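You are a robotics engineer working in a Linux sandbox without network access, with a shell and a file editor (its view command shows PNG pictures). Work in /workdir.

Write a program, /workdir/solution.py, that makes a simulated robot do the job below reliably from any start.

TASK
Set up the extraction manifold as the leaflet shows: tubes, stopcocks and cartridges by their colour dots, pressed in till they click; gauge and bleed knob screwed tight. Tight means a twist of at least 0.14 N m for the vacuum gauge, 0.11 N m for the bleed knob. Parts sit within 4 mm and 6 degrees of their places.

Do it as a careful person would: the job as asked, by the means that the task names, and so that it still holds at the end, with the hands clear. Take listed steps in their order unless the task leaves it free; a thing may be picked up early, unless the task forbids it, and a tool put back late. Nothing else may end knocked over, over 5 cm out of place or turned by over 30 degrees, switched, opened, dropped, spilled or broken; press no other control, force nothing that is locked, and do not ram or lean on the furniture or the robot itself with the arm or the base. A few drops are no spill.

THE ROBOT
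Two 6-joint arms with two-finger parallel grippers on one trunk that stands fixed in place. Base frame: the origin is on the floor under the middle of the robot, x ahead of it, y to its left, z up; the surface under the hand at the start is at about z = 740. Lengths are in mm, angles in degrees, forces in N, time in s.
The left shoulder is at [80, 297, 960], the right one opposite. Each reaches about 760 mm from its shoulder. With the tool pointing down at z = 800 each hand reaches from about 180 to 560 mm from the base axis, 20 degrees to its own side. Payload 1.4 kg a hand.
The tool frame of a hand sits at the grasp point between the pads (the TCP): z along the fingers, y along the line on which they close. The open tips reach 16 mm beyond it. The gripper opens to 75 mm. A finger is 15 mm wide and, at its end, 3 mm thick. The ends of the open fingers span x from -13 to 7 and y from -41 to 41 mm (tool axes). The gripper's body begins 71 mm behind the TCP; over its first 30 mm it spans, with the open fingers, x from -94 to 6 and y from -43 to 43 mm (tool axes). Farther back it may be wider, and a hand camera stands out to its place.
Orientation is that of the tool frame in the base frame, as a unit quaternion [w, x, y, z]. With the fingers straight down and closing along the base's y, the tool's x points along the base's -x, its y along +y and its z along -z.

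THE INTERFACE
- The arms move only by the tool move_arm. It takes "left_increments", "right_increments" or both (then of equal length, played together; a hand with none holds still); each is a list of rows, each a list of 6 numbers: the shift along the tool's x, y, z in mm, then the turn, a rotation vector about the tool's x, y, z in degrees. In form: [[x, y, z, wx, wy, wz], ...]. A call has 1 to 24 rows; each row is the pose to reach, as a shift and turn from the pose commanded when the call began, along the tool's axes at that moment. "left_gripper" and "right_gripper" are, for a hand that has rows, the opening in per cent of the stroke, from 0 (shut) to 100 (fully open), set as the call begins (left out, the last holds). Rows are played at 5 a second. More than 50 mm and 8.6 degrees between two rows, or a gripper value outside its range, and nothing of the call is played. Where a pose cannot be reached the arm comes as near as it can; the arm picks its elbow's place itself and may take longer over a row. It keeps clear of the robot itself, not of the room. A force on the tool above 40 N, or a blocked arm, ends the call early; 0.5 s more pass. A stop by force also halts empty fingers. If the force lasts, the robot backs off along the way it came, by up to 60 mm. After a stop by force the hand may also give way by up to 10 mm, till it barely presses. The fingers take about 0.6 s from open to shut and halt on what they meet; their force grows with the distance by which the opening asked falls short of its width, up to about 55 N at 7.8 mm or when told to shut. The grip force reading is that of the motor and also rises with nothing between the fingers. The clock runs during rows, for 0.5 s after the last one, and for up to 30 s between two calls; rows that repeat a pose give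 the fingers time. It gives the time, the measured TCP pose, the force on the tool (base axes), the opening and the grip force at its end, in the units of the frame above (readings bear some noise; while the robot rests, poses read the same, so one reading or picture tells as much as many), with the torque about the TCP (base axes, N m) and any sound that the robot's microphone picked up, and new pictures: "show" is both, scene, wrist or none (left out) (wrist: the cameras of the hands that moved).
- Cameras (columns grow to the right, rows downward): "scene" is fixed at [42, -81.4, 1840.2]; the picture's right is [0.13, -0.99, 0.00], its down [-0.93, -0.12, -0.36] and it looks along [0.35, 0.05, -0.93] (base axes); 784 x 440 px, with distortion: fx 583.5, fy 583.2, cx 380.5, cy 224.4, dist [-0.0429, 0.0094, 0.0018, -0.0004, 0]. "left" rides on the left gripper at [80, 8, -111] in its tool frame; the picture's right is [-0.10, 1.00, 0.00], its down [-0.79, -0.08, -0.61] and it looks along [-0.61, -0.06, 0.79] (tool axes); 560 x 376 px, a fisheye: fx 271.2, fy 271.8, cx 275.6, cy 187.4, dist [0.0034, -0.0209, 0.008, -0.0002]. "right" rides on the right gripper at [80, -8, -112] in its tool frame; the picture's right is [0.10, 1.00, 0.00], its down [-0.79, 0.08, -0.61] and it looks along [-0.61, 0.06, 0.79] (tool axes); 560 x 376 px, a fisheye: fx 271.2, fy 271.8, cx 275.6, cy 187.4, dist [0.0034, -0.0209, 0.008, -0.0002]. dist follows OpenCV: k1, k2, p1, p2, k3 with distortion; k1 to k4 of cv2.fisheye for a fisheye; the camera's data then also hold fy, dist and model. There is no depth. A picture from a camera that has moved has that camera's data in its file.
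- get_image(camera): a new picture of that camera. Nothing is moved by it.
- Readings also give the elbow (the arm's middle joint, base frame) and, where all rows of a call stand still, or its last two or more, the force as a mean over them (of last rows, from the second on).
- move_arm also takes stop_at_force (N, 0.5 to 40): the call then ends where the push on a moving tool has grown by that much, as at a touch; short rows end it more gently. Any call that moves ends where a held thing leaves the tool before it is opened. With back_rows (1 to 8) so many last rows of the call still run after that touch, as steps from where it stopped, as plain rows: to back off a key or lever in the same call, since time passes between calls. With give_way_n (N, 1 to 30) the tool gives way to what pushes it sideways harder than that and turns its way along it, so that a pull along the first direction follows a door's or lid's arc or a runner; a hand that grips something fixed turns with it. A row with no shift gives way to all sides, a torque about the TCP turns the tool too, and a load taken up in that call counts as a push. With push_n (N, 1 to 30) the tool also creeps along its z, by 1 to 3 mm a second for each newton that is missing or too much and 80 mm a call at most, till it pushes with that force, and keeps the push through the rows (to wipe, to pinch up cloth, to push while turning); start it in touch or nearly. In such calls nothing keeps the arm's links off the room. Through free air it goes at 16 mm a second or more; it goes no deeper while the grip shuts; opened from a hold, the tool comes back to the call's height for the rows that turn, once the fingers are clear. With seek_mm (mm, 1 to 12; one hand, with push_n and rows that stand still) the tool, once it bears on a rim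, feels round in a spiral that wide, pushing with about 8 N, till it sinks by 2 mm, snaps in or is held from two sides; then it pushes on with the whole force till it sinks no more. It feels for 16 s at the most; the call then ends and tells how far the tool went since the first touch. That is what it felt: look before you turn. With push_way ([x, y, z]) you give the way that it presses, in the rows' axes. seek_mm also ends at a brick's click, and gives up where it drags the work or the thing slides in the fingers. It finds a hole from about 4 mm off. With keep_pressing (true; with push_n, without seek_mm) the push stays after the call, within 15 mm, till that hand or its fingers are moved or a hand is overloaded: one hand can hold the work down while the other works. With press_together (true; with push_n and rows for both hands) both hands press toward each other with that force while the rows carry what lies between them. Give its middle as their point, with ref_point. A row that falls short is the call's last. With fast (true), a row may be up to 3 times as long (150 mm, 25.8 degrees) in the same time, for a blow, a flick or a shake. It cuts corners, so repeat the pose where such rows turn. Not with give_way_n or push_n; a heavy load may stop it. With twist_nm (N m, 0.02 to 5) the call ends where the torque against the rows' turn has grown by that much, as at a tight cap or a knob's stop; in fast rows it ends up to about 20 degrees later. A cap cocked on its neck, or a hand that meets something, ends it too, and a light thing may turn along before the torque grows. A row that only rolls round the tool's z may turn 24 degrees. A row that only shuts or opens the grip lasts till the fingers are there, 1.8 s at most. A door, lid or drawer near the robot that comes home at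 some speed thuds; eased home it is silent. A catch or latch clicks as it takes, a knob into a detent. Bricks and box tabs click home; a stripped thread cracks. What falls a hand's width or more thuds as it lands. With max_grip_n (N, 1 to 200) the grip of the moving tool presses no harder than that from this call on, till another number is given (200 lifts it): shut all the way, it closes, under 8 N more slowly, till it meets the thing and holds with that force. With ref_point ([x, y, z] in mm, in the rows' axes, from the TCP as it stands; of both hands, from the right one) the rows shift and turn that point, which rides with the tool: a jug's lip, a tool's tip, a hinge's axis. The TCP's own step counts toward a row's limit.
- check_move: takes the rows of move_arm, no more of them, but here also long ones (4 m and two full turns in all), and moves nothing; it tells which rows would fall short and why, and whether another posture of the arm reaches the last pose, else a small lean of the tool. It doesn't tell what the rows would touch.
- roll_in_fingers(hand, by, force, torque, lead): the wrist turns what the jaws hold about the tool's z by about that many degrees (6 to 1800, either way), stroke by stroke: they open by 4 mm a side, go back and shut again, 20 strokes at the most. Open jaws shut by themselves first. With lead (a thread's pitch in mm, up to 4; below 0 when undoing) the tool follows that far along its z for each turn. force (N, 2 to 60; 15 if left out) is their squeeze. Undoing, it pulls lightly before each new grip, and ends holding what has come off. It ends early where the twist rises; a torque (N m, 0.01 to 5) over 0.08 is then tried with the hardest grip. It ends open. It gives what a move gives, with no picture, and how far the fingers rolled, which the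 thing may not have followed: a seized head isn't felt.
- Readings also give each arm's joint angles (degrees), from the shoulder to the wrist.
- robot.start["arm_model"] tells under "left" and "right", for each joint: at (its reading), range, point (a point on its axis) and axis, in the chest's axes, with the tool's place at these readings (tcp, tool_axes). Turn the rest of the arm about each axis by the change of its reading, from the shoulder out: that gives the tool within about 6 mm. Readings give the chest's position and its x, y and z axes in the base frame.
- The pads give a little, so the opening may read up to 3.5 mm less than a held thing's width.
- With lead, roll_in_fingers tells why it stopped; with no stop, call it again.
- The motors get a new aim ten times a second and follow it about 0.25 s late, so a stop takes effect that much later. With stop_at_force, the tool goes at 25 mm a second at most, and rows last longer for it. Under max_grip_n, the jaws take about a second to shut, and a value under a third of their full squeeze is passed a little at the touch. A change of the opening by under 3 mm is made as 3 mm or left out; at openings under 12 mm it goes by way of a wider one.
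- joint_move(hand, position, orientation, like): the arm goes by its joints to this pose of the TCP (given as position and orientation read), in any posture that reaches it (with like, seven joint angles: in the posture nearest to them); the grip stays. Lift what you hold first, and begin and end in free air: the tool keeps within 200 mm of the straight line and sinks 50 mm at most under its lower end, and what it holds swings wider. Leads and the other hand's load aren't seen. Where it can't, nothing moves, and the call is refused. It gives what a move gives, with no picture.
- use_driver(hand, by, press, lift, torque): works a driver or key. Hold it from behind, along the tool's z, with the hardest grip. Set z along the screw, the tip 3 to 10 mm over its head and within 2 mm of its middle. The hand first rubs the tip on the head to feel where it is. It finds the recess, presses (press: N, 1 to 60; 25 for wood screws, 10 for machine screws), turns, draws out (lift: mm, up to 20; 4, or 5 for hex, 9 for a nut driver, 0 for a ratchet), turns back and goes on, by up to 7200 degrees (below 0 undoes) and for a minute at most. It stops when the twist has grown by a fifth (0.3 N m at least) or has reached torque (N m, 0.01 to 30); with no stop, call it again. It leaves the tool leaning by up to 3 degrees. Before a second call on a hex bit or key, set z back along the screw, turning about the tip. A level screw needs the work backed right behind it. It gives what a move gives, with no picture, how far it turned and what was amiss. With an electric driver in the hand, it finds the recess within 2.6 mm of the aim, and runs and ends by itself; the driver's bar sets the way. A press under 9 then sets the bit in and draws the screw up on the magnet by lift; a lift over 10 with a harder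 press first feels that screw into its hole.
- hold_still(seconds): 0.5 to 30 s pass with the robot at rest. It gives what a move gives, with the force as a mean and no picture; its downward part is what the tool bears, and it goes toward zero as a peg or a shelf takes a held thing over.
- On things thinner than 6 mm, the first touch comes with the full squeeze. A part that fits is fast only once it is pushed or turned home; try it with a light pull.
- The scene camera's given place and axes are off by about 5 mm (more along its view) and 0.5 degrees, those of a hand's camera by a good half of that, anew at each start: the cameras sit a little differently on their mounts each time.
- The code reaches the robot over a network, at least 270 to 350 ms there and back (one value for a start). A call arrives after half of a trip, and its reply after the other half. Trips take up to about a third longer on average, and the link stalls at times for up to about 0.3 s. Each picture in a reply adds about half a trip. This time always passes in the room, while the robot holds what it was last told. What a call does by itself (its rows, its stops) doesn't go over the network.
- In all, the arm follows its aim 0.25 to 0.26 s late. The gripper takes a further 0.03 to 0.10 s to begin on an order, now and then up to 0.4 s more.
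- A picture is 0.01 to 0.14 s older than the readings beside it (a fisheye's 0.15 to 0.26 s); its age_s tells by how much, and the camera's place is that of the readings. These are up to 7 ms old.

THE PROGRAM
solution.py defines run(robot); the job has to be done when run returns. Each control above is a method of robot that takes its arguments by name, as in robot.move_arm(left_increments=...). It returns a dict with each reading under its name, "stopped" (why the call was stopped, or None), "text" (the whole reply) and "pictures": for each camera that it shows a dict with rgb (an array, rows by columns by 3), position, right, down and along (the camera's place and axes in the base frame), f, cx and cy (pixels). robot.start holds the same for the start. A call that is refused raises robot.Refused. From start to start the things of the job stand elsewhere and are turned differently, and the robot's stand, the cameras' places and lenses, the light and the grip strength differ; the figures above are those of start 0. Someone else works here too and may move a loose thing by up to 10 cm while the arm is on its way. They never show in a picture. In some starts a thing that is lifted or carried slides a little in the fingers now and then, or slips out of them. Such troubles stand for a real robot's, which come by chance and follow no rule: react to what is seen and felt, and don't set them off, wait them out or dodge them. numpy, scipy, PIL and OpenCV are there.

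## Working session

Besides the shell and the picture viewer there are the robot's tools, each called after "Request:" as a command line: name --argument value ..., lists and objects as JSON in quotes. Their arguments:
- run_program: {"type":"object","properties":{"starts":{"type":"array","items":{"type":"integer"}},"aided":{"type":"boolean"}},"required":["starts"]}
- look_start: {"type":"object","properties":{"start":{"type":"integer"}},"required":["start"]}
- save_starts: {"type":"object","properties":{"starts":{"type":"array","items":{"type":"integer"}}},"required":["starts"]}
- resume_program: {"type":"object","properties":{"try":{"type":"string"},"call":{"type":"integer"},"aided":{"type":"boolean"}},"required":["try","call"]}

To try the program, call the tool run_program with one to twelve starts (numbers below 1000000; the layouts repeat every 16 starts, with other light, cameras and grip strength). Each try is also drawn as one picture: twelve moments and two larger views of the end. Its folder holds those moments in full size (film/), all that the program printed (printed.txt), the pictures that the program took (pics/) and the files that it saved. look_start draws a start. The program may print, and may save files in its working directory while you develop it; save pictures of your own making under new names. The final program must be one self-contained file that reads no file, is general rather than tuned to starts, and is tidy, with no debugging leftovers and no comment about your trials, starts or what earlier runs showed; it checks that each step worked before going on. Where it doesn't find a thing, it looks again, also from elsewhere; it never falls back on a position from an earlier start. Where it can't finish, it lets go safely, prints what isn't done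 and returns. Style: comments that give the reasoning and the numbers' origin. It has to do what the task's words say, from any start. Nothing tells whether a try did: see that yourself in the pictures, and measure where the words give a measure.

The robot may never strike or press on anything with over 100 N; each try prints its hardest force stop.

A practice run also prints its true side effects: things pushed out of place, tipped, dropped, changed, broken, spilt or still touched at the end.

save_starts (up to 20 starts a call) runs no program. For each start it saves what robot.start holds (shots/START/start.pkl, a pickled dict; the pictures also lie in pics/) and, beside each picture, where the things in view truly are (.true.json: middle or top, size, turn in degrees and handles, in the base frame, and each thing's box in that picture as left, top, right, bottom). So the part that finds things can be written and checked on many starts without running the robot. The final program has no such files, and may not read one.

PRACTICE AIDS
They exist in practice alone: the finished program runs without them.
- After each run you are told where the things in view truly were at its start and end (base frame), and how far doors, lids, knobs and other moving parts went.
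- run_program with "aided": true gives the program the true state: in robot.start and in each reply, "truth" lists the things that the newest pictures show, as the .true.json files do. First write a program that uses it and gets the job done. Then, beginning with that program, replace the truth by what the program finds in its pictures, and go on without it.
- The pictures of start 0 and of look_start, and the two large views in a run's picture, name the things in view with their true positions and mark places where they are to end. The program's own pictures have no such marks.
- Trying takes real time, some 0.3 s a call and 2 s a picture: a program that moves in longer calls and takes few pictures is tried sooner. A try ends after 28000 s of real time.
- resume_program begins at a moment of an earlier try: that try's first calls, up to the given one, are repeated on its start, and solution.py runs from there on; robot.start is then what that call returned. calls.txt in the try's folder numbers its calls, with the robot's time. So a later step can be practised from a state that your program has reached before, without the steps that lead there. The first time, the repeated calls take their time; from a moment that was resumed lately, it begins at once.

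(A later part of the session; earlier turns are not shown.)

```bash
cd /workdir && ls -la src dev | head -80 && wc -l src/*.py && cat src/a_base.py src/b_things.py
```

```text
dev:
total 948
drwxr-xr-x 2 agent agent   4096 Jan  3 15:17 .
drwxr-xr-x 9 agent agent   4096 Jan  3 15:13 ..
-rw-r--r-- 1 agent agent   5290 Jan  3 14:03 ba0.py
-rw-r--r-- 1 agent agent   4063 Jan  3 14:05 ba1.pkl
-rw-r--r-- 1 agent agent   2433 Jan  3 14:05 ba1.py
-rw-r--r-- 1 agent agent   2951 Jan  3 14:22 ba2.py
-rw-r--r-- 1 agent agent   2302 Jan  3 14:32 bag.py
-rw-r--r-- 1 agent agent 464969 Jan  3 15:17 bodyrows.pkl
-rw-r--r-- 1 agent agent   2228 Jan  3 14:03 cams4.pkl
-rw-r--r-- 1 agent agent   5196 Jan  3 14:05 ed.py
-rw-r--r-- 1 agent agent   1840 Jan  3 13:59 ex1.py
-rw-r--r-- 1 agent agent   1481 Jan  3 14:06 ex2.py
-rw-r--r-- 1 agent agent   2277 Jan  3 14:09 ex3.py
-rw-r--r-- 1 agent agent    873 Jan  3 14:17 ex4.py
-rw-r--r-- 1 agent agent   4300 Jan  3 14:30 full0.pkl
-rw-r--r-- 1 agent agent   4300 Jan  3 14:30 full1.pkl
-rw-r--r-- 1 agent agent   4300 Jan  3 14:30 full10.pkl
-rw-r--r-- 1 agent agent   4300 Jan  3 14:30 full11.pkl
-rw-r--r-- 1 agent agent   4300 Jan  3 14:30 full12.pkl
-rw-r--r-- 1 agent agent   4300 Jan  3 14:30 full13.pkl
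-rw-r--r-- 1 agent agent   4300 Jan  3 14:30 full14.pkl
-rw-r--r-- 1 agent agent   3823 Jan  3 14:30 full15.pkl
-rw-r--r-- 1 agent agent   4300 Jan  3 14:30 full2.pkl
-rw-r--r-- 1 agent agent   4300 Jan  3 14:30 full3.pkl
-rw-r--r-- 1 agent agent   4300 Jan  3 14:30 full4.pkl
-rw-r--r-- 1 agent agent   4300 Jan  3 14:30 full5.pkl
-rw-r--r-- 1 agent agent   4141 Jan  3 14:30 full6.pkl
-rw-r--r-- 1 agent agent   4141 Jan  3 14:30 full7.pkl
-rw-r--r-- 1 agent agent   4300 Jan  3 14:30 full8.pkl
-rw-r--r-- 1 agent agent   4300 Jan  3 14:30 full9.pkl
-rw-r--r-- 1 agent agent   4049 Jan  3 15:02 harness.py
-rw-r--r-- 1 agent agent   3662 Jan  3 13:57 kin.py
-rw-r--r-- 1 agent agent   1641 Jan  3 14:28 lay0.pkl
-rw-r--r-- 1 agent agent   1641 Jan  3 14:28 lay1.pkl
-rw-r--r-- 1 agent agent   1639 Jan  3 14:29 lay10.pkl
-rw-r--r-- 1 agent agent   1641 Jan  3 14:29 lay11.pkl
-rw-r--r-- 1 agent agent   1641 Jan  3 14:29 lay12.pkl
-rw-r--r-- 1 agent agent   1641 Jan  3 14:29 lay13.pkl
-rw-r--r-- 1 agent agent   1641 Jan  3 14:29 lay14.pkl
-rw-r--r-- 1 agent agent   1323 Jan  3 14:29 lay15.pkl
-rw-r--r-- 1 agent agent   1641 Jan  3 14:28 lay2.pkl
-rw-r--r-- 1 agent agent   1641 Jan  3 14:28 lay3.pkl
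-rw-r--r-- 1 agent agent   1641 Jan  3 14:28 lay4.pkl
-rw-r--r-- 1 agent agent   1639 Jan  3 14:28 lay5.pkl
-rw-r--r-- 1 agent agent   1641 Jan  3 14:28 lay6.pkl
-rw-r--r-- 1 agent agent   1482 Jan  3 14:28 lay7.pkl
-rw-r--r-- 1 agent agent   1641 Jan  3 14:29 lay8.pkl
-rw-r--r-- 1 agent agent   1641 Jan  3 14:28 lay9.pkl
-rw-r--r-- 1 agent agent    742 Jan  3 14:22 lib.py
-rw-r--r-- 1 agent agent    908 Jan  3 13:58 logrobot.py
-rw-r--r-- 1 agent agent    336 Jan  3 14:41 m1.py
-rw-r--r-- 1 agent agent    357 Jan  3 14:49 m2.py
-rwxr-xr-x 1 agent agent    130 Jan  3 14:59 mk.sh
-rw-r--r-- 1 agent agent    827 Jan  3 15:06 mo.py
-rw-r--r-- 1 agent agent   1215 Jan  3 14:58 o1.txt
-rw-r--r-- 1 agent agent   1153 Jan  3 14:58 o2.txt
-rw-r--r-- 1 agent agent  55178 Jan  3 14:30 obs0.pkl
-rw-r--r-- 1 agent agent  54196 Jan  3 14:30 obs1.pkl
-rw-r--r-- 1 agent agent    455 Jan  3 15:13 rp.py
-rw-r--r-- 1 agent agent    765 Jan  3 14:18 t1.py
-rw-r--r-- 1 agent agent   2032 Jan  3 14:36 t10.py
-rw-r--r-- 1 agent agent    310 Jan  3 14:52 t11.py
-rw-r--r-- 1 agent agent    928 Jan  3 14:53 t12.py
-rw-r--r-- 1 agent agent    321 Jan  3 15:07 t13.py
-rw-r--r-- 1 agent agent   1053 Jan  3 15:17 t14.py
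-rw-r--r-- 1 agent agent   1141 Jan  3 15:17 t15.py
-rw-r--r-- 1 agent agent   2188 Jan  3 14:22 t2.py
-rw-r--r-- 1 agent agent    689 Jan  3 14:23 t3.py
-rw-r--r-- 1 agent agent    871 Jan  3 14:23 t4.py
-rw-r--r-- 1 agent agent   1078 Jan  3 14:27 t5.py
-rw-r--r-- 1 agent agent   3069 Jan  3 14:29 t6.py
-rw-r--r-- 1 agent agent   1645 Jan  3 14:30 t7.py
-rw-r--r-- 1 agent agent   1537 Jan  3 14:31 t8.py
-rw-r--r-- 1 agent agent    497 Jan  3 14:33 t9.py
-rw-r--r-- 1 agent agent   1961 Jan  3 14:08 tl.py
-rwxr-xr-x 1 agent agent    319 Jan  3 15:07 tr.sh
-rw-r--r-- 1 agent agent    294 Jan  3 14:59 x1.py
   96 src/a_base.py
  119 src/b_shapes.py
  145 src/b_things.py
  296 src/c_vision.py
  122 src/d_arm.py
   40 src/e_world.py
  215 src/f_plan.py
  178 src/g_belief.py
  229 src/h_scout.py
   43 src/i_hands.py
 1483 total
"""Sets up the extraction manifold with two arms.

Every thing has a model: edges that the cameras match, and solids that the hands keep clear of.
A hand's picture gives the true place of that hand among the things, so each grip and each
insertion is aimed from a picture taken just before it. Lengths are in mm, angles in degrees.
"""
import itertools

import cv2
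import numpy as np
from scipy.optimize import linear_sum_assignment
from scipy.sparse.csgraph import dijkstra
from scipy.spatial.transform import Rotation

BENCH = 740.0
HANDS = ('left', 'right')
EX, EY, EZ = np.eye(3)


class Trouble(Exception):
    """A step that did not work out."""


# ---------------------------------------------------------------- poses

def turn(axis, angle):
    """Rotation matrix about the axis 0, 1 or 2."""
    c, s = np.cos(np.radians(angle)), np.sin(np.radians(angle))
    i, j = (axis + 1) % 3, (axis + 2) % 3
    matrix = np.eye(3)
    matrix[i, i] = matrix[j, j] = c
    matrix[i, j], matrix[j, i] = -s, s
    return matrix


def pose(place=(0, 0, 0), axes=None):
    matrix = np.eye(4)
    matrix[:3, 3] = place
    if axes is not None:
        matrix[:3, :3] = axes
    return matrix


def spun(axis, angle, place=(0, 0, 0)):
    return pose(place, turn(axis, angle))


def inverse(T):
    return pose(-T[:3, :3].T @ T[:3, 3], T[:3, :3].T)


def apply(T, points):
    return np.asarray(points, float) @ T[:3, :3].T + T[:3, 3]


def from_row(row):
    """Pose of a shift and a rotation vector, as in a row of move_arm."""
    return pose(row[:3], Rotation.from_rotvec(row[3:], degrees=True).as_matrix())


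def to_row(T):
    return np.r_[T[:3, 3], Rotation.from_matrix(T[:3, :3]).as_rotvec(degrees=True)]


def nudged(T, row):
    """A pose shifted, and turned about its own origin, by a row in the base's axes."""
    return pose(T[:3, 3] + row[:3], from_row(row)[:3, :3] @ T[:3, :3])


def apart(A, B):
    """Distance and angle between two poses."""
    row = to_row(inverse(A) @ B)
    return np.linalg.norm(row[:3]), np.linalg.norm(row[3:])


def unit(v):
    return v / (np.linalg.norm(v, axis=-1, keepdims=True) + 1e-12)


def heading(v):
    return np.degrees(np.arctan2(v[1], v[0]))


def angle_between(a, b):
    return np.degrees(np.arccos(np.clip(unit(a) @ unit(b), -1, 1)))


def raised(T, height):
    return pose((0, 0, height)) @ T


def tool_pose(place, azimuth, lean):
    """Fingers down, closing level, their tips swung forward by lean toward the azimuth."""
    return pose(place, turn(2, azimuth) @ turn(1, 180 - lean))


# ---------------------------------------------------------------- the kit

# Frames: x runs from the red dot to the grey one, dots and levers face -y, z = 0 is the foot.
# The sizes were measured on the kit with the cameras.
COLOURS = ('red', 'yellow', 'green', 'blue', 'purple')
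PORTS = dict(zip(COLOURS + ('grey',), 36 * (np.arange(6) - 2.5)))
TANK_FLOOR, TANK_RIM, BLOCK_TOP, RACK_TOP, LID_UNDER, LID_TOP, TRAY_TOP = 7, 122, 32, 60, 20, 42, 30
VALVE_HOLES = {'gauge': (-32, -93.3), 'knob': (32, -93.3)}
# Rows of the tray: their y, the height of a part's foot in them, and the radius of their holes.
TRAY_ROWS = {'tube': (48, 4, 8.8), 'cartridge': (0, 4, 8.8), 'stopcock': (-48, 22, 2.6)}
TRAY_X = 42 * (np.arange(6) - 2.5)
# The coloured band of a part: its radius, and the heights between which it lies.
BANDS = {'tube': (8.1, 78.2, 96), 'cartridge': (7.8, 44.4, 64), 'stopcock': (5.9, 26, 34.7)}


def tank_shape():
    teal, centre = np.array(TINTS['teal']), (0, -79.7)
    edges = [frame(118.3, 45.2, TANK_RIM, teal, skyline=False), frame(111, 38, TANK_RIM, -teal, skyline=False),
             frame(56.3, 34.6, BLOCK_TOP, LIGHT, centre, step=7), skirt(56.3, 34.6, 1, LIGHT, centre, (EX, -EX, -EY)),
             ring((*VALVE_HOLES['gauge'], BLOCK_TOP), 6.5, -LIGHT), ring((*VALVE_HOLES['knob'], BLOCK_TOP), 4, -LIGHT)]
    glass = [block((-118.3, 118.3), y, (0, TANK_RIM)) for y in ((-45.2, -38), (38, 45.2))]
    glass += [block(x, (-45.2, 45.2), (0, TANK_RIM)) for x in ((-118.3, -111), (111, 118.3))]
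    solids = [block((-56.3, 56.3), (-114.3, -45), (0, BLOCK_TOP)), block((56, 86), (-85, -74), (10, 22))]
    return edges, solids, glass


def rack_shape():
    edges = [frame(109, 36.3, RACK_TOP, LIGHT), skirt(109, 36.3, 0, LIGHT, sides=(EX, -EX))]
    for colour, x in PORTS.items():
        edges += [ring((x, -24.2, RACK_TOP), 6.7, TINTS[colour], 10), ring((x, 0, RACK_TOP), 8.5, -LIGHT, 10)]
    return edges, [block((-109, 109), (-36, 36), (0, RACK_TOP)), block((-3, 3), (-15, 15), (RACK_TOP, 108))], []


def lid_shape():
    edges = [frame(122, 48, 30, LIGHT), skirt(122, 48, LID_UNDER, LIGHT), frame(109, 12.2, LID_TOP, (-0.6, -0.6, 1.3))]
    for colour, x in PORTS.items():
        edges += [ring((x, -29.2, 30), 7.6, TINTS[colour], 10), ring((x, 0, LID_TOP), 2.8, -LIGHT, 8)]
    solids = [block((-122, 122), (-48, 48), (LID_UNDER, 30)), block((-109, 109), (-12, 12), (30, LID_TOP))]
    return edges, solids, [block((-109, 109), (-36, 36), (0, LID_UNDER))]


def tray_shape():
    return [frame(128, 70, TRAY_TOP, LIGHT, skyline=False)], [block((-128, 128), (-70, 70), (0, TRAY_TOP))], []


def stand_shape():
    edges = [frame(65, 28, 15, LIGHT, skyline=False, step=7), ring((-32, 0, 15), 7, -LIGHT), ring((32, 0, 15), 4.4, -LIGHT)]
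    return edges, [block((-65, 65), (-28, 28), (0, 15))], []


def leaflet_shape():
    sheet = spun(0, 60, (0, 0, 3))
    edges = [line((-211, 0, 0), (211, 0, 0), EY, LIGHT)]
    edges += [line((x, 0, 0), (x, 150, 0), -np.sign(x) * EX, LIGHT) for x in (-211, 211)]
    board = block((-211, 211), (0, 350), (-30, 0))
    return [moved(sheet, np.vstack(edges))], [(sheet @ board[0], *board[1:]), block((-211, 211), (0, 160), (0, 6))], []


def tube_shape(colour=None):
    edges = [barrel(8.1, 40, 100, LIGHT, '-f'), barrel(8.1, 8, 40, LIGHT, '--')]
    if colour:
        edges.append(barrel(*BANDS['tube'], TINTS[colour]))
    return edges, [], [rod(8, 0, 100)]


def cartridge_shape(colour=None):
    edges = [barrel(10.5, 72.5, 74, LIGHT, '-f', 1), barrel(7.7, 11, 44, LIGHT, '--', 5), barrel(2, 0, 8, LIGHT, 'f-', 2)]
    if colour:
        edges.append(barrel(*BANDS['cartridge'], TINTS[colour]))
    return edges, [rod(7.8, 9, 73), rod(10.5, 72.5, 74), rod(2, 0, 9)], []


def stopcock_shape(colour=None):
    edges = [ring((0, 0, 35), 2.7, -LIGHT, 8)]
    if colour:
        edges.append(barrel(*BANDS['stopcock'], TINTS[colour], 'bf', 2))
    return edges, [rod(6, 8, 35), rod(2, 0, 8), block((-3.5, 3.5), (-15, 0), (10, 25))], []


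def plug_shape():
    return [ring((0, 0, 26), 5.7, LIGHT), barrel(5.7, 8, 25, -LIGHT, 'b-', 2)], [rod(5.7, 8, 26), rod(2, 0, 8)], []


def gauge_shape():
    edges = [ring((0, 0, 39.6), 20.7, LIGHT, 28), either(barrel(21, 18, 39.6, LIGHT, 'ff')),
             barrel(6, 0, 10, TINTS['brass'], 'f-', 2), barrel(8, 10, 18, TINTS['brass'], '-b', 2)]
    return edges, [rod(21, 18, 40), rod(9, 10, 18), rod(6, 0, 10)], []


def knob_shape():
    edges = [barrel(13, 14, 28, TINTS['orange'], 'ff'), barrel(3.8, 0, 6, TINTS['brass'], 'f-', 1),
             ring((0, 0, 13.5), 6, (-1, 0.7, 0.3), 14, -EZ)]
    return edges, [rod(13, 14, 28), rod(3.6, 0, 14)], []


SHAPES = dict(tank=tank_shape, rack=rack_shape, lid=lid_shape, tray=tray_shape, stand=stand_shape,
              leaflet=leaflet_shape, tube=tube_shape, cartridge=cartridge_shape, stopcock=stopcock_shape,
              plug=plug_shape, gauge=gauge_shape, knob=knob_shape)


def on_side(radius, middle, slant=0.0):
    return spun(1, 90 - slant, (0, 0, radius)) @ pose((0, 0, -middle))


# The ways in which a thing can rest on the bench; those not named only stand.
RESTS = {'gauge': [pose(), on_side(21, 29), spun(1, 180, (0, 0, 40))],
         'knob': [pose(), on_side(13, 21), spun(1, 180, (0, 0, 28))],
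         'cartridge': [on_side(9.1, 41, 2.5)], 'tube': [on_side(8, 50)],
         'stopcock': [on_side(6, 21) @ spun(2, roll) for roll in (-15, -90, -165)], 'plug': [on_side(5.7, 17)]}


class Thing:
    """A part of the kit and what is known of it."""

    def __init__(self, kind, colour=None):
        self.kind = kind
        self.pose = None
        self.seat = None
        self.holder = None
        self.done = False
        self.paint(colour)

    def paint(self, colour):
        self.colour = colour
        self.name = f'{colour} {self.kind}' if colour else self.kind
        edges, self.opaque, self.clear = SHAPES[self.kind](*[colour] * (self.kind in TRAY_ROWS))
        self.edges = np.vstack(edges)

    def solids(self, at=None, clear=True):
        at = self.pose if at is None else at
        return [(at @ T, half, rounded) for T, half, rounded in self.opaque + self.clear * clear]

    def marks(self):
        """Points of the thing by whose colour it can be picked out of a picture."""
        if self.kind in ('rack', 'lid'):
            y, z = (-24.2, RACK_TOP) if self.kind == 'rack' else (-29.2, 30)
            return [((PORTS[colour], y, z), colour) for colour in ('red', 'green', 'purple')]
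        if self.kind in BANDS:
            return [((0, 0, np.mean(BANDS[self.kind][1:])), self.colour)]
        return dict(tank=[((0, -41.6, TANK_RIM), 'teal'), ((0, 41.6, TANK_RIM), 'teal')],
                    tray=[((105, 20, TRAY_TOP), 'pale')], stand=[((0, 0, 15), 'pale')],
                    leaflet=[((0, 5, 12), 'pale')], plug=[((0, 0, 17), 'pale')],
                    gauge=[((0, 0, 39), 'pale'), ((0, 0, 8), 'yellow')], knob=[((0, 0, 21), 'orange')])[self.kind]
```

```bash
cd /workdir && cat src/b_shapes.py src/c_vision.py
```

```text
# ---------------------------------------------------------------- edges and solids

# An edge sample: its point, its direction, the way to its inner side, the change of colour on
# stepping inside, a face that must look at the camera, one that must not, how squarely the first
# must, and whether the change may as well be the other way (shiny metal, unknown background).
POINT, ALONG, INWARD, TINT, SHOWN, TURNED = (slice(k, k + 3) for k in range(0, 18, 3))
LEAST, EITHER = 18, 19
NONE = np.zeros(3)
LIGHT = np.ones(3) / 3
# Apart from LIGHT the tints sum to nothing, so they don't care how bright the background is.
TINTS = {'red': (0.8, -0.4, -0.4), 'yellow': (0.45, 0.3, -0.75), 'green': (-0.7, 1, -0.3),
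         'blue': (-0.5, -0.3, 0.8), 'purple': (0.2, -1, 0.8), 'grey': (-0.5, -0.35, -0.15),
         'orange': (0.7, -0.1, -0.6), 'teal': (-1, 0.6, 0.4), 'brass': (0.5, 0.2, -0.7)}


def samples(points, along, inward, tint, shown=EZ, turned=NONE, least=0.15):
    columns = [np.broadcast_to(np.array(v, float), np.shape(points))
               for v in (points, along, inward, tint, shown, turned)]
    return np.column_stack(columns + [np.full(len(points), least), np.zeros(len(points))])


def line(start, end, inward, tint, step=10, **faces):
    start, end = np.array(start, float), np.array(end, float)
    count = max(2, round(np.linalg.norm(end - start) / step))
    points = start + (end - start) * ((np.arange(count) + 0.5) / count)[:, None]
    return samples(points, unit(end - start), inward, tint, **faces)


def spokes(count, phase=0.0):
    angles = (np.arange(count) + phase) * 2 * np.pi / count
    return np.column_stack([np.cos(angles), np.sin(angles), 0 * angles])


def ring(centre, radius, tint, count=12, shown=EZ):
    """The outline of a flat dot or hole."""
    out = spokes(count)
    return samples(centre + radius * out, np.cross(EZ, out), -out, tint, shown)


def frame(x, y, z, tint, centre=(0, 0), skyline=True, step=10):
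    """The outline of a level rectangle; as a skyline, only where no side face shows beside it."""
    half, centre = np.array([x, y, 0.0]), np.array([*centre, z], float)
    return np.vstack([line(centre + half * (out - side), centre + half * (out + side), -out, tint, step,
                           turned=out * skyline) for out, side in ((EX, EY), (-EX, EY), (EY, EX), (-EY, EX))])


def skirt(x, y, z, tint, centre=(0, 0), sides=(EX, -EX, EY, -EY)):
    """The lower edges of a box's side faces."""
    half, centre = np.array([x, y, 0.0]), np.array([*centre, z], float)
    return np.vstack([line(centre + half * (out - np.cross(EZ, out)), centre + half * (out + np.cross(EZ, out)),
                           EZ, tint, shown=out) for out in sides])


def barrel(radius, low, high, tint, ends='bb', count=3):
    """A cylinder round z: its two flanks, and its ends as a band's border (b), free (f) or unseen."""
    out, edges = spokes(20), []
    for z, way in itertools.product(low + (high - low) * (np.arange(count) + 0.5) / count, (0.5, -0.5)):
        edges.append(samples(radius * out + z * EZ, EZ, -out, tint, spokes(20, way), spokes(20, -way), 0))
    out = spokes(14)
    for z, way, end in ((low, -EZ, ends[0]), (high, EZ, ends[1])):
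        rim = radius * out + z * EZ, np.cross(EZ, out)
        if end in 'bf':
            edges.append(samples(*rim, -way, tint, out, way * (end == 'f'), 0.2))
        if end == 'f':
            edges.append(samples(*rim, -out, tint, way, out, 0))
    return np.vstack(edges)


def either(edges):
    edges[:, EITHER] = 1
    return edges


def moved(T, edges):
    edges = edges.copy()
    for part in (POINT, ALONG, INWARD, SHOWN, TURNED):
        edges[:, part] = edges[:, part] @ T[:3, :3].T
    edges[:, POINT] += T[:3, 3]
    return edges


def block(x, y, z, rounded=0.0):
    """A solid from its three ranges: its pose, half sizes and the radius of its upright edges."""
    ranges = np.array([x, y, z], float)
    return pose(ranges.mean(1)), np.ptp(ranges, axis=1) / 2, rounded


def rod(radius, low, high, x=0.0, y=0.0):
    return block((x - radius, x + radius), (y - radius, y + radius), (low, high), radius)


class Solids:
    """A set of placed solids that tells how far points are from it."""

    def __init__(self, solids):
        self.poses = np.array([s[0] for s in solids]).reshape(-1, 4, 4)
        self.halves = np.array([s[1] for s in solids]).reshape(-1, 3)
        self.rounds = np.array([s[2] for s in solids])
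        extent = np.einsum('mij,mj->mi', np.abs(self.poses[:, :3, :3]), self.halves)
        self.low, self.high = self.poses[:, :3, 3] - extent, self.poses[:, :3, 3] + extent

    def distance(self, points, within):
        """Distance of each point, below 0 inside; exact only up to `within`."""
        result = np.full(len(points), float(within))
        near = ((self.low < points.max(0) + within) & (self.high > points.min(0) - within)).all(1)
        for m in np.flatnonzero(near):
            close = np.flatnonzero(((points > self.low[m] - within) & (points < self.high[m] + within)).all(1))
            if len(close):
                over = np.abs((points[close] - self.poses[m, :3, 3]) @ self.poses[m, :3, :3]) - self.halves[m]
                a, b = over[:, 0] + self.rounds[m], over[:, 1] + self.rounds[m]
                a, b = outside(a, b) - self.rounds[m], over[:, 2]
                result[close] = np.minimum(result[close], outside(a, b))
        return result


def outside(a, b):
    return np.hypot(np.maximum(a, 0), np.maximum(b, 0)) + np.minimum(np.maximum(a, b), 0)


# ---------------------------------------------------------------- pictures

# The middle and half width of each hue, and its least saturation; the bench is a dull blue.
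HUES = {'red': (0, 12, 0.3), 'orange': (22, 11, 0.45), 'yellow': (47, 13, 0.33), 'green': (137, 24, 0.25),
        'teal': (182, 17, 0.2), 'blue': (228, 11, 0.45), 'purple': (269, 20, 0.25)}


class Picture:
    """One picture with its lens; `place` is the camera's pose as the robot gives it."""

    def __init__(self, data):
        self.rgb = np.asarray(data['rgb'])
        self.size = np.array(self.rgb.shape[1::-1])
        self.focal = np.array([data['f'], data['fy']])
        self.centre = np.array([data['cx'], data['cy']])
        self.dist = list(data['dist'])
        self.fisheye = data['model'] == 'fisheye'
        axes = np.column_stack([data['right'], data['down'], data['along']])
        self.place = pose(data['position'], Rotation.from_matrix(axes).as_matrix())
        image = self.rgb.astype(np.float32)
        self.sharp = cv2.GaussianBlur(image, (0, 0), 0.7)
        soft = cv2.GaussianBlur(image, (0, 0), 1.5 if self.fisheye else 1.1)
        self.slopes = np.dstack(np.gradient(soft, axis=(1, 0))).reshape(-1, 6)
        self.hsv = cv2.cvtColor(self.sharp / 255, cv2.COLOR_RGB2HSV).reshape(-1, 3)
        self.hidden = np.zeros(self.rgb.shape[:2], np.uint8)

    def bend(self, flat):
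        """The lens law of OpenCV, on angles (fisheye) or tangents."""
        k, r2 = self.dist, (flat ** 2).sum(-1, keepdims=True)
        if self.fisheye:
            return flat * (1 + r2 * (k[0] + r2 * (k[1] + r2 * (k[2] + r2 * k[3]))))
        p = np.array([k[3], k[2]])
        r2 = np.minimum(r2, 2)
        radial = 1 + r2 * (k[0] + r2 * (k[1] + r2 * k[4]))
        return flat * (radial + 2 * (flat @ p)[..., None]) + r2 * p

    def project(self, points):
        """Pixels of points given in the camera's frame."""
        side, depth = points[..., :2], points[..., 2:]
        if self.fisheye:
            off = np.linalg.norm(side, axis=-1, keepdims=True) + 1e-9
            flat = side / off * np.minimum(np.arctan2(off, depth), 1.4)
        else:
            flat = side / np.maximum(depth, 1)
        return self.bend(flat) * self.focal + self.centre

    def rays(self, pixels):
        bent = (np.asarray(pixels, float) - self.centre) / self.focal
        flat = bent.copy()
        for _ in range(8):
            flat += bent - self.bend(flat)
        off = np.linalg.norm(flat, axis=-1, keepdims=True) + 1e-9
        angle = off if self.fisheye else np.arctan(off)
        return np.concatenate([flat / off * np.sin(angle), np.cos(angle)], -1)

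    def cells(self, pixels):
        whole = np.clip(np.rint(pixels).astype(np.int32), 0, self.size - 1)
        return whole[..., 1] * self.size[0] + whole[..., 0]

    def shows(self, points):
        """Which of these points lie in the picture, in the lens's field and not behind the hand."""
        pixels = self.project(points)
        return (((pixels > 4) & (pixels < self.size - 5)).all(-1) & (unit(points)[..., 2] > 0.5)
                & (self.hidden.ravel()[self.cells(pixels)] == 0))

    def hide(self, points):
        """Rule out the part of the picture that a convex body covers."""
        pixels = self.project(points[unit(points)[:, 2] > 0.2]).astype(np.int32)
        if len(pixels) > 2:
            hull = cv2.convexHull(pixels)
            cv2.fillConvexPoly(self.hidden, hull, 1)
            cv2.polylines(self.hidden, [hull], True, 1, 7)

    def is_colour(self, pixels, colour):
        """Whether these pixels have the colour; 'pale' is anything well brighter than most of them."""
        hue, depth, value = self.hsv[self.cells(pixels)].T
        if colour == 'pale':
            return value > 1.3 * np.percentile(value, 35)
        middle, width, least = HUES[colour]
        return (np.abs((hue - middle + 180) % 360 - 180) < width) & (depth > least) & (value > 0.2)

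    def normals(self, view, edges):
        """Pixels of the edges, and the direction across each that points to its inner side."""
        pixels = self.project(apply(view, edges[:, POINT]))
        along = unit(self.project(apply(view, edges[:, POINT] + edges[:, ALONG] / 2)) - pixels)
        inward = self.project(apply(view, edges[:, POINT] + edges[:, INWARD] / 2)) - pixels
        across = along[:, ::-1] * [-1, 1]
        return pixels, across * np.where((across * inward).sum(1) < 0, -1, 1)[:, None]

    def agreement(self, pixels, across, edges):
        """-1 to 1: whether the picture changes at these pixels as each edge says it should."""
        weights = (across[:, :, None] * edges[:, None, TINT]).reshape(-1, 6).astype(np.float32)
        return saturated(np.einsum('...k,...k', self.slopes[self.cells(pixels)], weights), edges, 4)

    def find_edges(self, pixels, across, edges, reach):
        """The step nearest to each pixel, across its edge, and whether there is one at all."""
        steps = np.arange(-reach - 1, reach + 1.1, 0.5)
        profile = 0
        for side in (-1, 0, 1):
            at = (pixels + side * across[:, ::-1] * [-1, 1])[:, None] + across[:, None] * steps[:, None]
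            profile = profile + cv2.remap(self.sharp, at.astype(np.float32), None, cv2.INTER_CUBIC,
                                          borderMode=cv2.BORDER_REPLICATE) / 3
        profile = (profile * edges[:, None, TINT]).sum(2)
        slope = profile[:, 2:] - profile[:, :-2]
        slope = np.where(edges[:, EITHER, None], np.abs(slope), slope)
        before, here, after = slope[:, :-2], slope[:, 1:-1], slope[:, 2:]
        peaks = np.where((here >= before) & (here > after) & (here > 3), here, 0)
        best = np.arange(len(pixels)), (peaks * np.exp(-0.5 * (steps[2:-2] / reach) ** 2)).argmax(1)
        bow = np.minimum(before[best] - 2 * here[best] + after[best], -1e-6)
        offset = steps[2:-2][best[1]] + np.clip((before[best] - after[best]) / bow, -1, 1) / 4
        return pixels + across * offset[:, None], peaks[best] > 0


def saturated(change, edges, knee):
    """A change of colour as a vote, so that one strong stray edge counts no more than a right one."""
    vote = change / (np.abs(change) + knee)
    return np.where(edges[:, EITHER], np.abs(vote) - 0.2, vote)


def facing(edges, eye):
    """Which edges can be seen from a point given in their own frame."""
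    sight = unit(eye - edges[:, POINT])
    return (((sight * edges[:, SHOWN]).sum(-1) > edges[:, LEAST])
            & ((sight * edges[:, TURNED]).sum(-1) <= 0))


def screened(points, eye, screens, depth=0.8, first=3.0):
    """Whether the line of sight to each point runs through a solid, by more than the depth."""
    steps = np.r_[first, np.arange(6, 40, 4), np.arange(40, 130, 7), np.arange(130, 420, 25)]
    probes = points[:, None] + unit(eye - points)[:, None] * steps[:, None]
    return screens.distance(probes.reshape(-1, 3), 3).reshape(len(points), -1).min(1) < -depth


class Fit:
    """Least-squares fit of the camera's pose and of things' poses to the edges in one picture.

    The unknowns are rows (shift and turn), each with a prior spread: one for the frame that
    carries the camera, and one for each thing. Things in the camera's own hand move with it.
    """

    def __init__(self, picture, carrier, mount, spread):
        self.picture, self.mount = picture, mount
        self.priors, self.spreads = [carrier], [np.array(spread, float)]
        self.rows = np.zeros((1, 6))
        self.items = []
        self.covariance = np.eye(6)

    def pose(self, k):
        return self.priors[k] @ from_row(self.change(k))

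    def camera(self):
        return self.pose(0) @ self.mount

    def change(self, k):
        return self.rows[k] * self.spreads[k]

    def view(self, k):
        return inverse(self.mount if self.items[k - 1]['held'] else self.camera()) @ self.pose(k)

    def linearise(self, k, points):
        """Pixels of a thing's points, and how they move with each unknown (in its spreads)."""
        view = self.view(k)
        seen = apply(view, points)
        pixels = self.picture.project(seen)
        lens = np.stack([self.picture.project(seen + 0.01 * e) - pixels for e in np.eye(3)], -1) * 100

        def moves(frame, local):
            shift = lens @ frame[:3, :3]
            return np.concatenate([shift, np.radians(np.cross(local[:, None], shift))], -1)

        slopes = np.zeros((len(points), 2, len(self.rows), 6))
        slopes[:, :, k] = moves(view, points) * self.spreads[k]
        if not self.items[k - 1]['held']:
            slopes[:, :, 0] = -moves(inverse(self.mount), apply(self.mount, seen)) * self.spreads[0]
        return pixels, slopes.reshape(len(points), 2, -1)

    def visible(self, k):
        item, view = self.items[k - 1], self.view(k)
        edges = item['edges']
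        edges = edges[facing(edges, inverse(view)[:3, 3])]
        edges = edges[self.picture.shows(apply(view, edges[:, POINT]))]
        if item['screens'] is not None and len(edges):
            # The screens were placed round the thing's expected pose, so the test is made there.
            at = self.priors[0] @ self.priors[k] if item['held'] else self.priors[k]
            edges = edges[~screened(apply(at, edges[:, POINT]), apply(at, inverse(view)[:3, 3]), item['screens'])]
        return edges

    def solve(self, tolerance):
        for _ in range(3):
            normal, right = np.eye(self.rows.size), -self.rows.ravel()
            for k, item in enumerate(self.items, 1):
                points, found, across = item['matches']
                if len(points):
                    pixels, slopes = self.linearise(k, points)
                    slopes = np.einsum('ni,nij->nj', across, slopes)
                    item['misses'] = ((found - pixels) * across).sum(1)
                    # Neighbouring samples of an edge share their errors, hence a whole pixel each.
                    weights = 1 / (1 + (item['misses'] / tolerance) ** 2) / max(1.0, tolerance) ** 2
                    normal = normal + slopes.T @ (slopes * weights[:, None])
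                    right = right + slopes.T @ (weights * item['misses'])
            self.covariance = np.linalg.inv(normal)
            self.rows = self.rows + (self.covariance @ right).reshape(-1, 6)

    def search(self, k):
        """Try the ways in which the thing may lie off in the picture, on a grid about 3 px fine."""
        edges = self.visible(k)
        edges = edges[::len(edges) // 110 + 1]
        pixels, slopes = self.linearise(k, edges[:, POINT])
        across = self.picture.normals(self.view(k), edges)[1]
        root = np.linalg.cholesky(self.covariance)
        _, sizes, ways = np.linalg.svd(slopes.reshape(2 * len(edges), -1) @ root, full_matrices=False)
        sizes = sizes[:5] / np.sqrt(len(edges))
        step = 2.5 if self.picture.fisheye else 1.5
        while np.prod(2 * (2.7 * sizes // step) + 1) > 25000:
            step *= 1.1
        grid = np.stack(np.meshgrid(*[np.arange(-(2.7 * s // step), 2.7 * s // step + 1) * step / (s + 1e-9)
                                      for s in sizes]), -1).reshape(-1, len(sizes))
        grid = grid[(grid ** 2).sum(1) < 11]
        changes = grid @ ways[:len(sizes)] @ root.T
        tried = pixels + (changes @ slopes.reshape(2 * len(edges), -1).T).reshape(len(grid), -1, 2)
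        scores = self.picture.agreement(tried, across, edges).mean(1) - 0.006 * (grid ** 2).sum(1)
        self.rows = self.rows + changes[scores.argmax()].reshape(-1, 6)

    def add(self, edges, prior, spread, held=False, screens=None, least=0.5):
        """Match one more thing. Gives its number, or None if too few of its edges are found."""
        before = self.rows, self.covariance
        item = dict(edges=edges, held=held, screens=screens, share=0.0, count=0)
        self.items.append(item)
        self.priors.append(prior)
        self.spreads.append(np.array(spread, float) + 1e-3)
        self.rows = np.vstack([self.rows, np.zeros(6)])
        self.covariance = np.eye(self.rows.size)
        self.covariance[:-6, :-6] = before[1]
        k = len(self.items)
        if len(self.visible(k)) >= 10:
            self.search(k)
            for reach in (5, 3.5, 2.5, 2) if self.picture.fisheye else (3, 2, 1.5):
                shown = self.visible(k)
                if len(shown) < 10:
                    item['share'] = 0.0
                    break
                pixels, across = self.picture.normals(self.view(k), shown)
                found, there = self.picture.find_edges(pixels, across, shown, reach)
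                item['matches'], item['misses'] = (shown[there, POINT], found[there], across[there]), np.zeros(0)
                self.solve(reach / 4)
                item['count'] = int((np.abs(item['misses']) < (1.0 if self.picture.fisheye else 0.6)).sum())
                item['share'] = item['count'] / len(shown)
        self.last = item
        if item['share'] >= least and item['count'] >= 8:
            return k
        for kept in (self.items, self.priors, self.spreads):
            kept.pop()
        self.rows, self.covariance = before
        return None


def candidates(picture, camera, edges, marks, rest, area, screens, headings):
    """The likeliest few placings of a thing that rests in this way somewhere in the area.

    Each spot of the right colour is tried as one of the thing's marks, at each of the headings.
    """
    view, eye = inverse(camera), camera[:3, 3]
    edges, image, found = moved(rest, edges), picture.sharp.reshape(-1, 3), []
    for point, colour in marks:
        point = apply(rest, point)
        spots = np.stack(np.meshgrid(np.arange(*area[0], 4.0), np.arange(*area[1], 4.0), BENCH + point[2]), -1)
        spots = spots[np.linalg.norm(spots - eye, axis=-1) < 600]
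        spots = spots[picture.shows(apply(view, spots))]
        if len(spots):
            spots = spots[picture.is_colour(picture.project(apply(view, spots)), colour)]
        if len(spots) * len(headings) > 300000:
            spots = spots[(np.rint((spots[:, :2] - spots[0, :2]) / 4) % 2 == 0).all(1)]
        if len(spots):
            spots = spots[~screened(spots, eye, screens, -2, 0.1)]
        for angle in headings if len(spots) else ():
            axes = turn(2, angle)
            origins = spots - axes @ point
            # A few edges weed out most spots; all of them then rank the rest.
            for count, kept in ((16, 40), (90, 3)):
                shown = edges[facing(edges, (eye - np.median(origins, 0)) @ axes)]
                some = shown[np.linspace(0, len(shown) - 1, min(count, len(shown))).astype(int)]
                steps = some[:, POINT] + np.array([3.0, -3.0])[:, None, None] * some[:, INWARD]
                seen = apply(view, origins)[:, None, None] + steps @ (view[:3, :3] @ axes).T
                colours = image[picture.cells(picture.project(seen.astype(np.float32)))]
                votes = saturated(((colours[:, 0] - colours[:, 1]) * some[:, TINT]).sum(-1), some, 15)
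                scores = votes.sum(1) / max(len(some), 10)
                best = np.argsort(-scores)[:kept]
                origins, scores = origins[best], scores[best]
            found += [(score, pose(origin, axes)) for score, origin in zip(scores, origins)]
    chosen = []
    for score, T in sorted(found, key=lambda pair: -pair[0])[:60]:
        if score > 0.15 and len(chosen) < 3 and all(max(apart(T, other)) > 15 for other in chosen):
            chosen.append(T)
    return chosen
```

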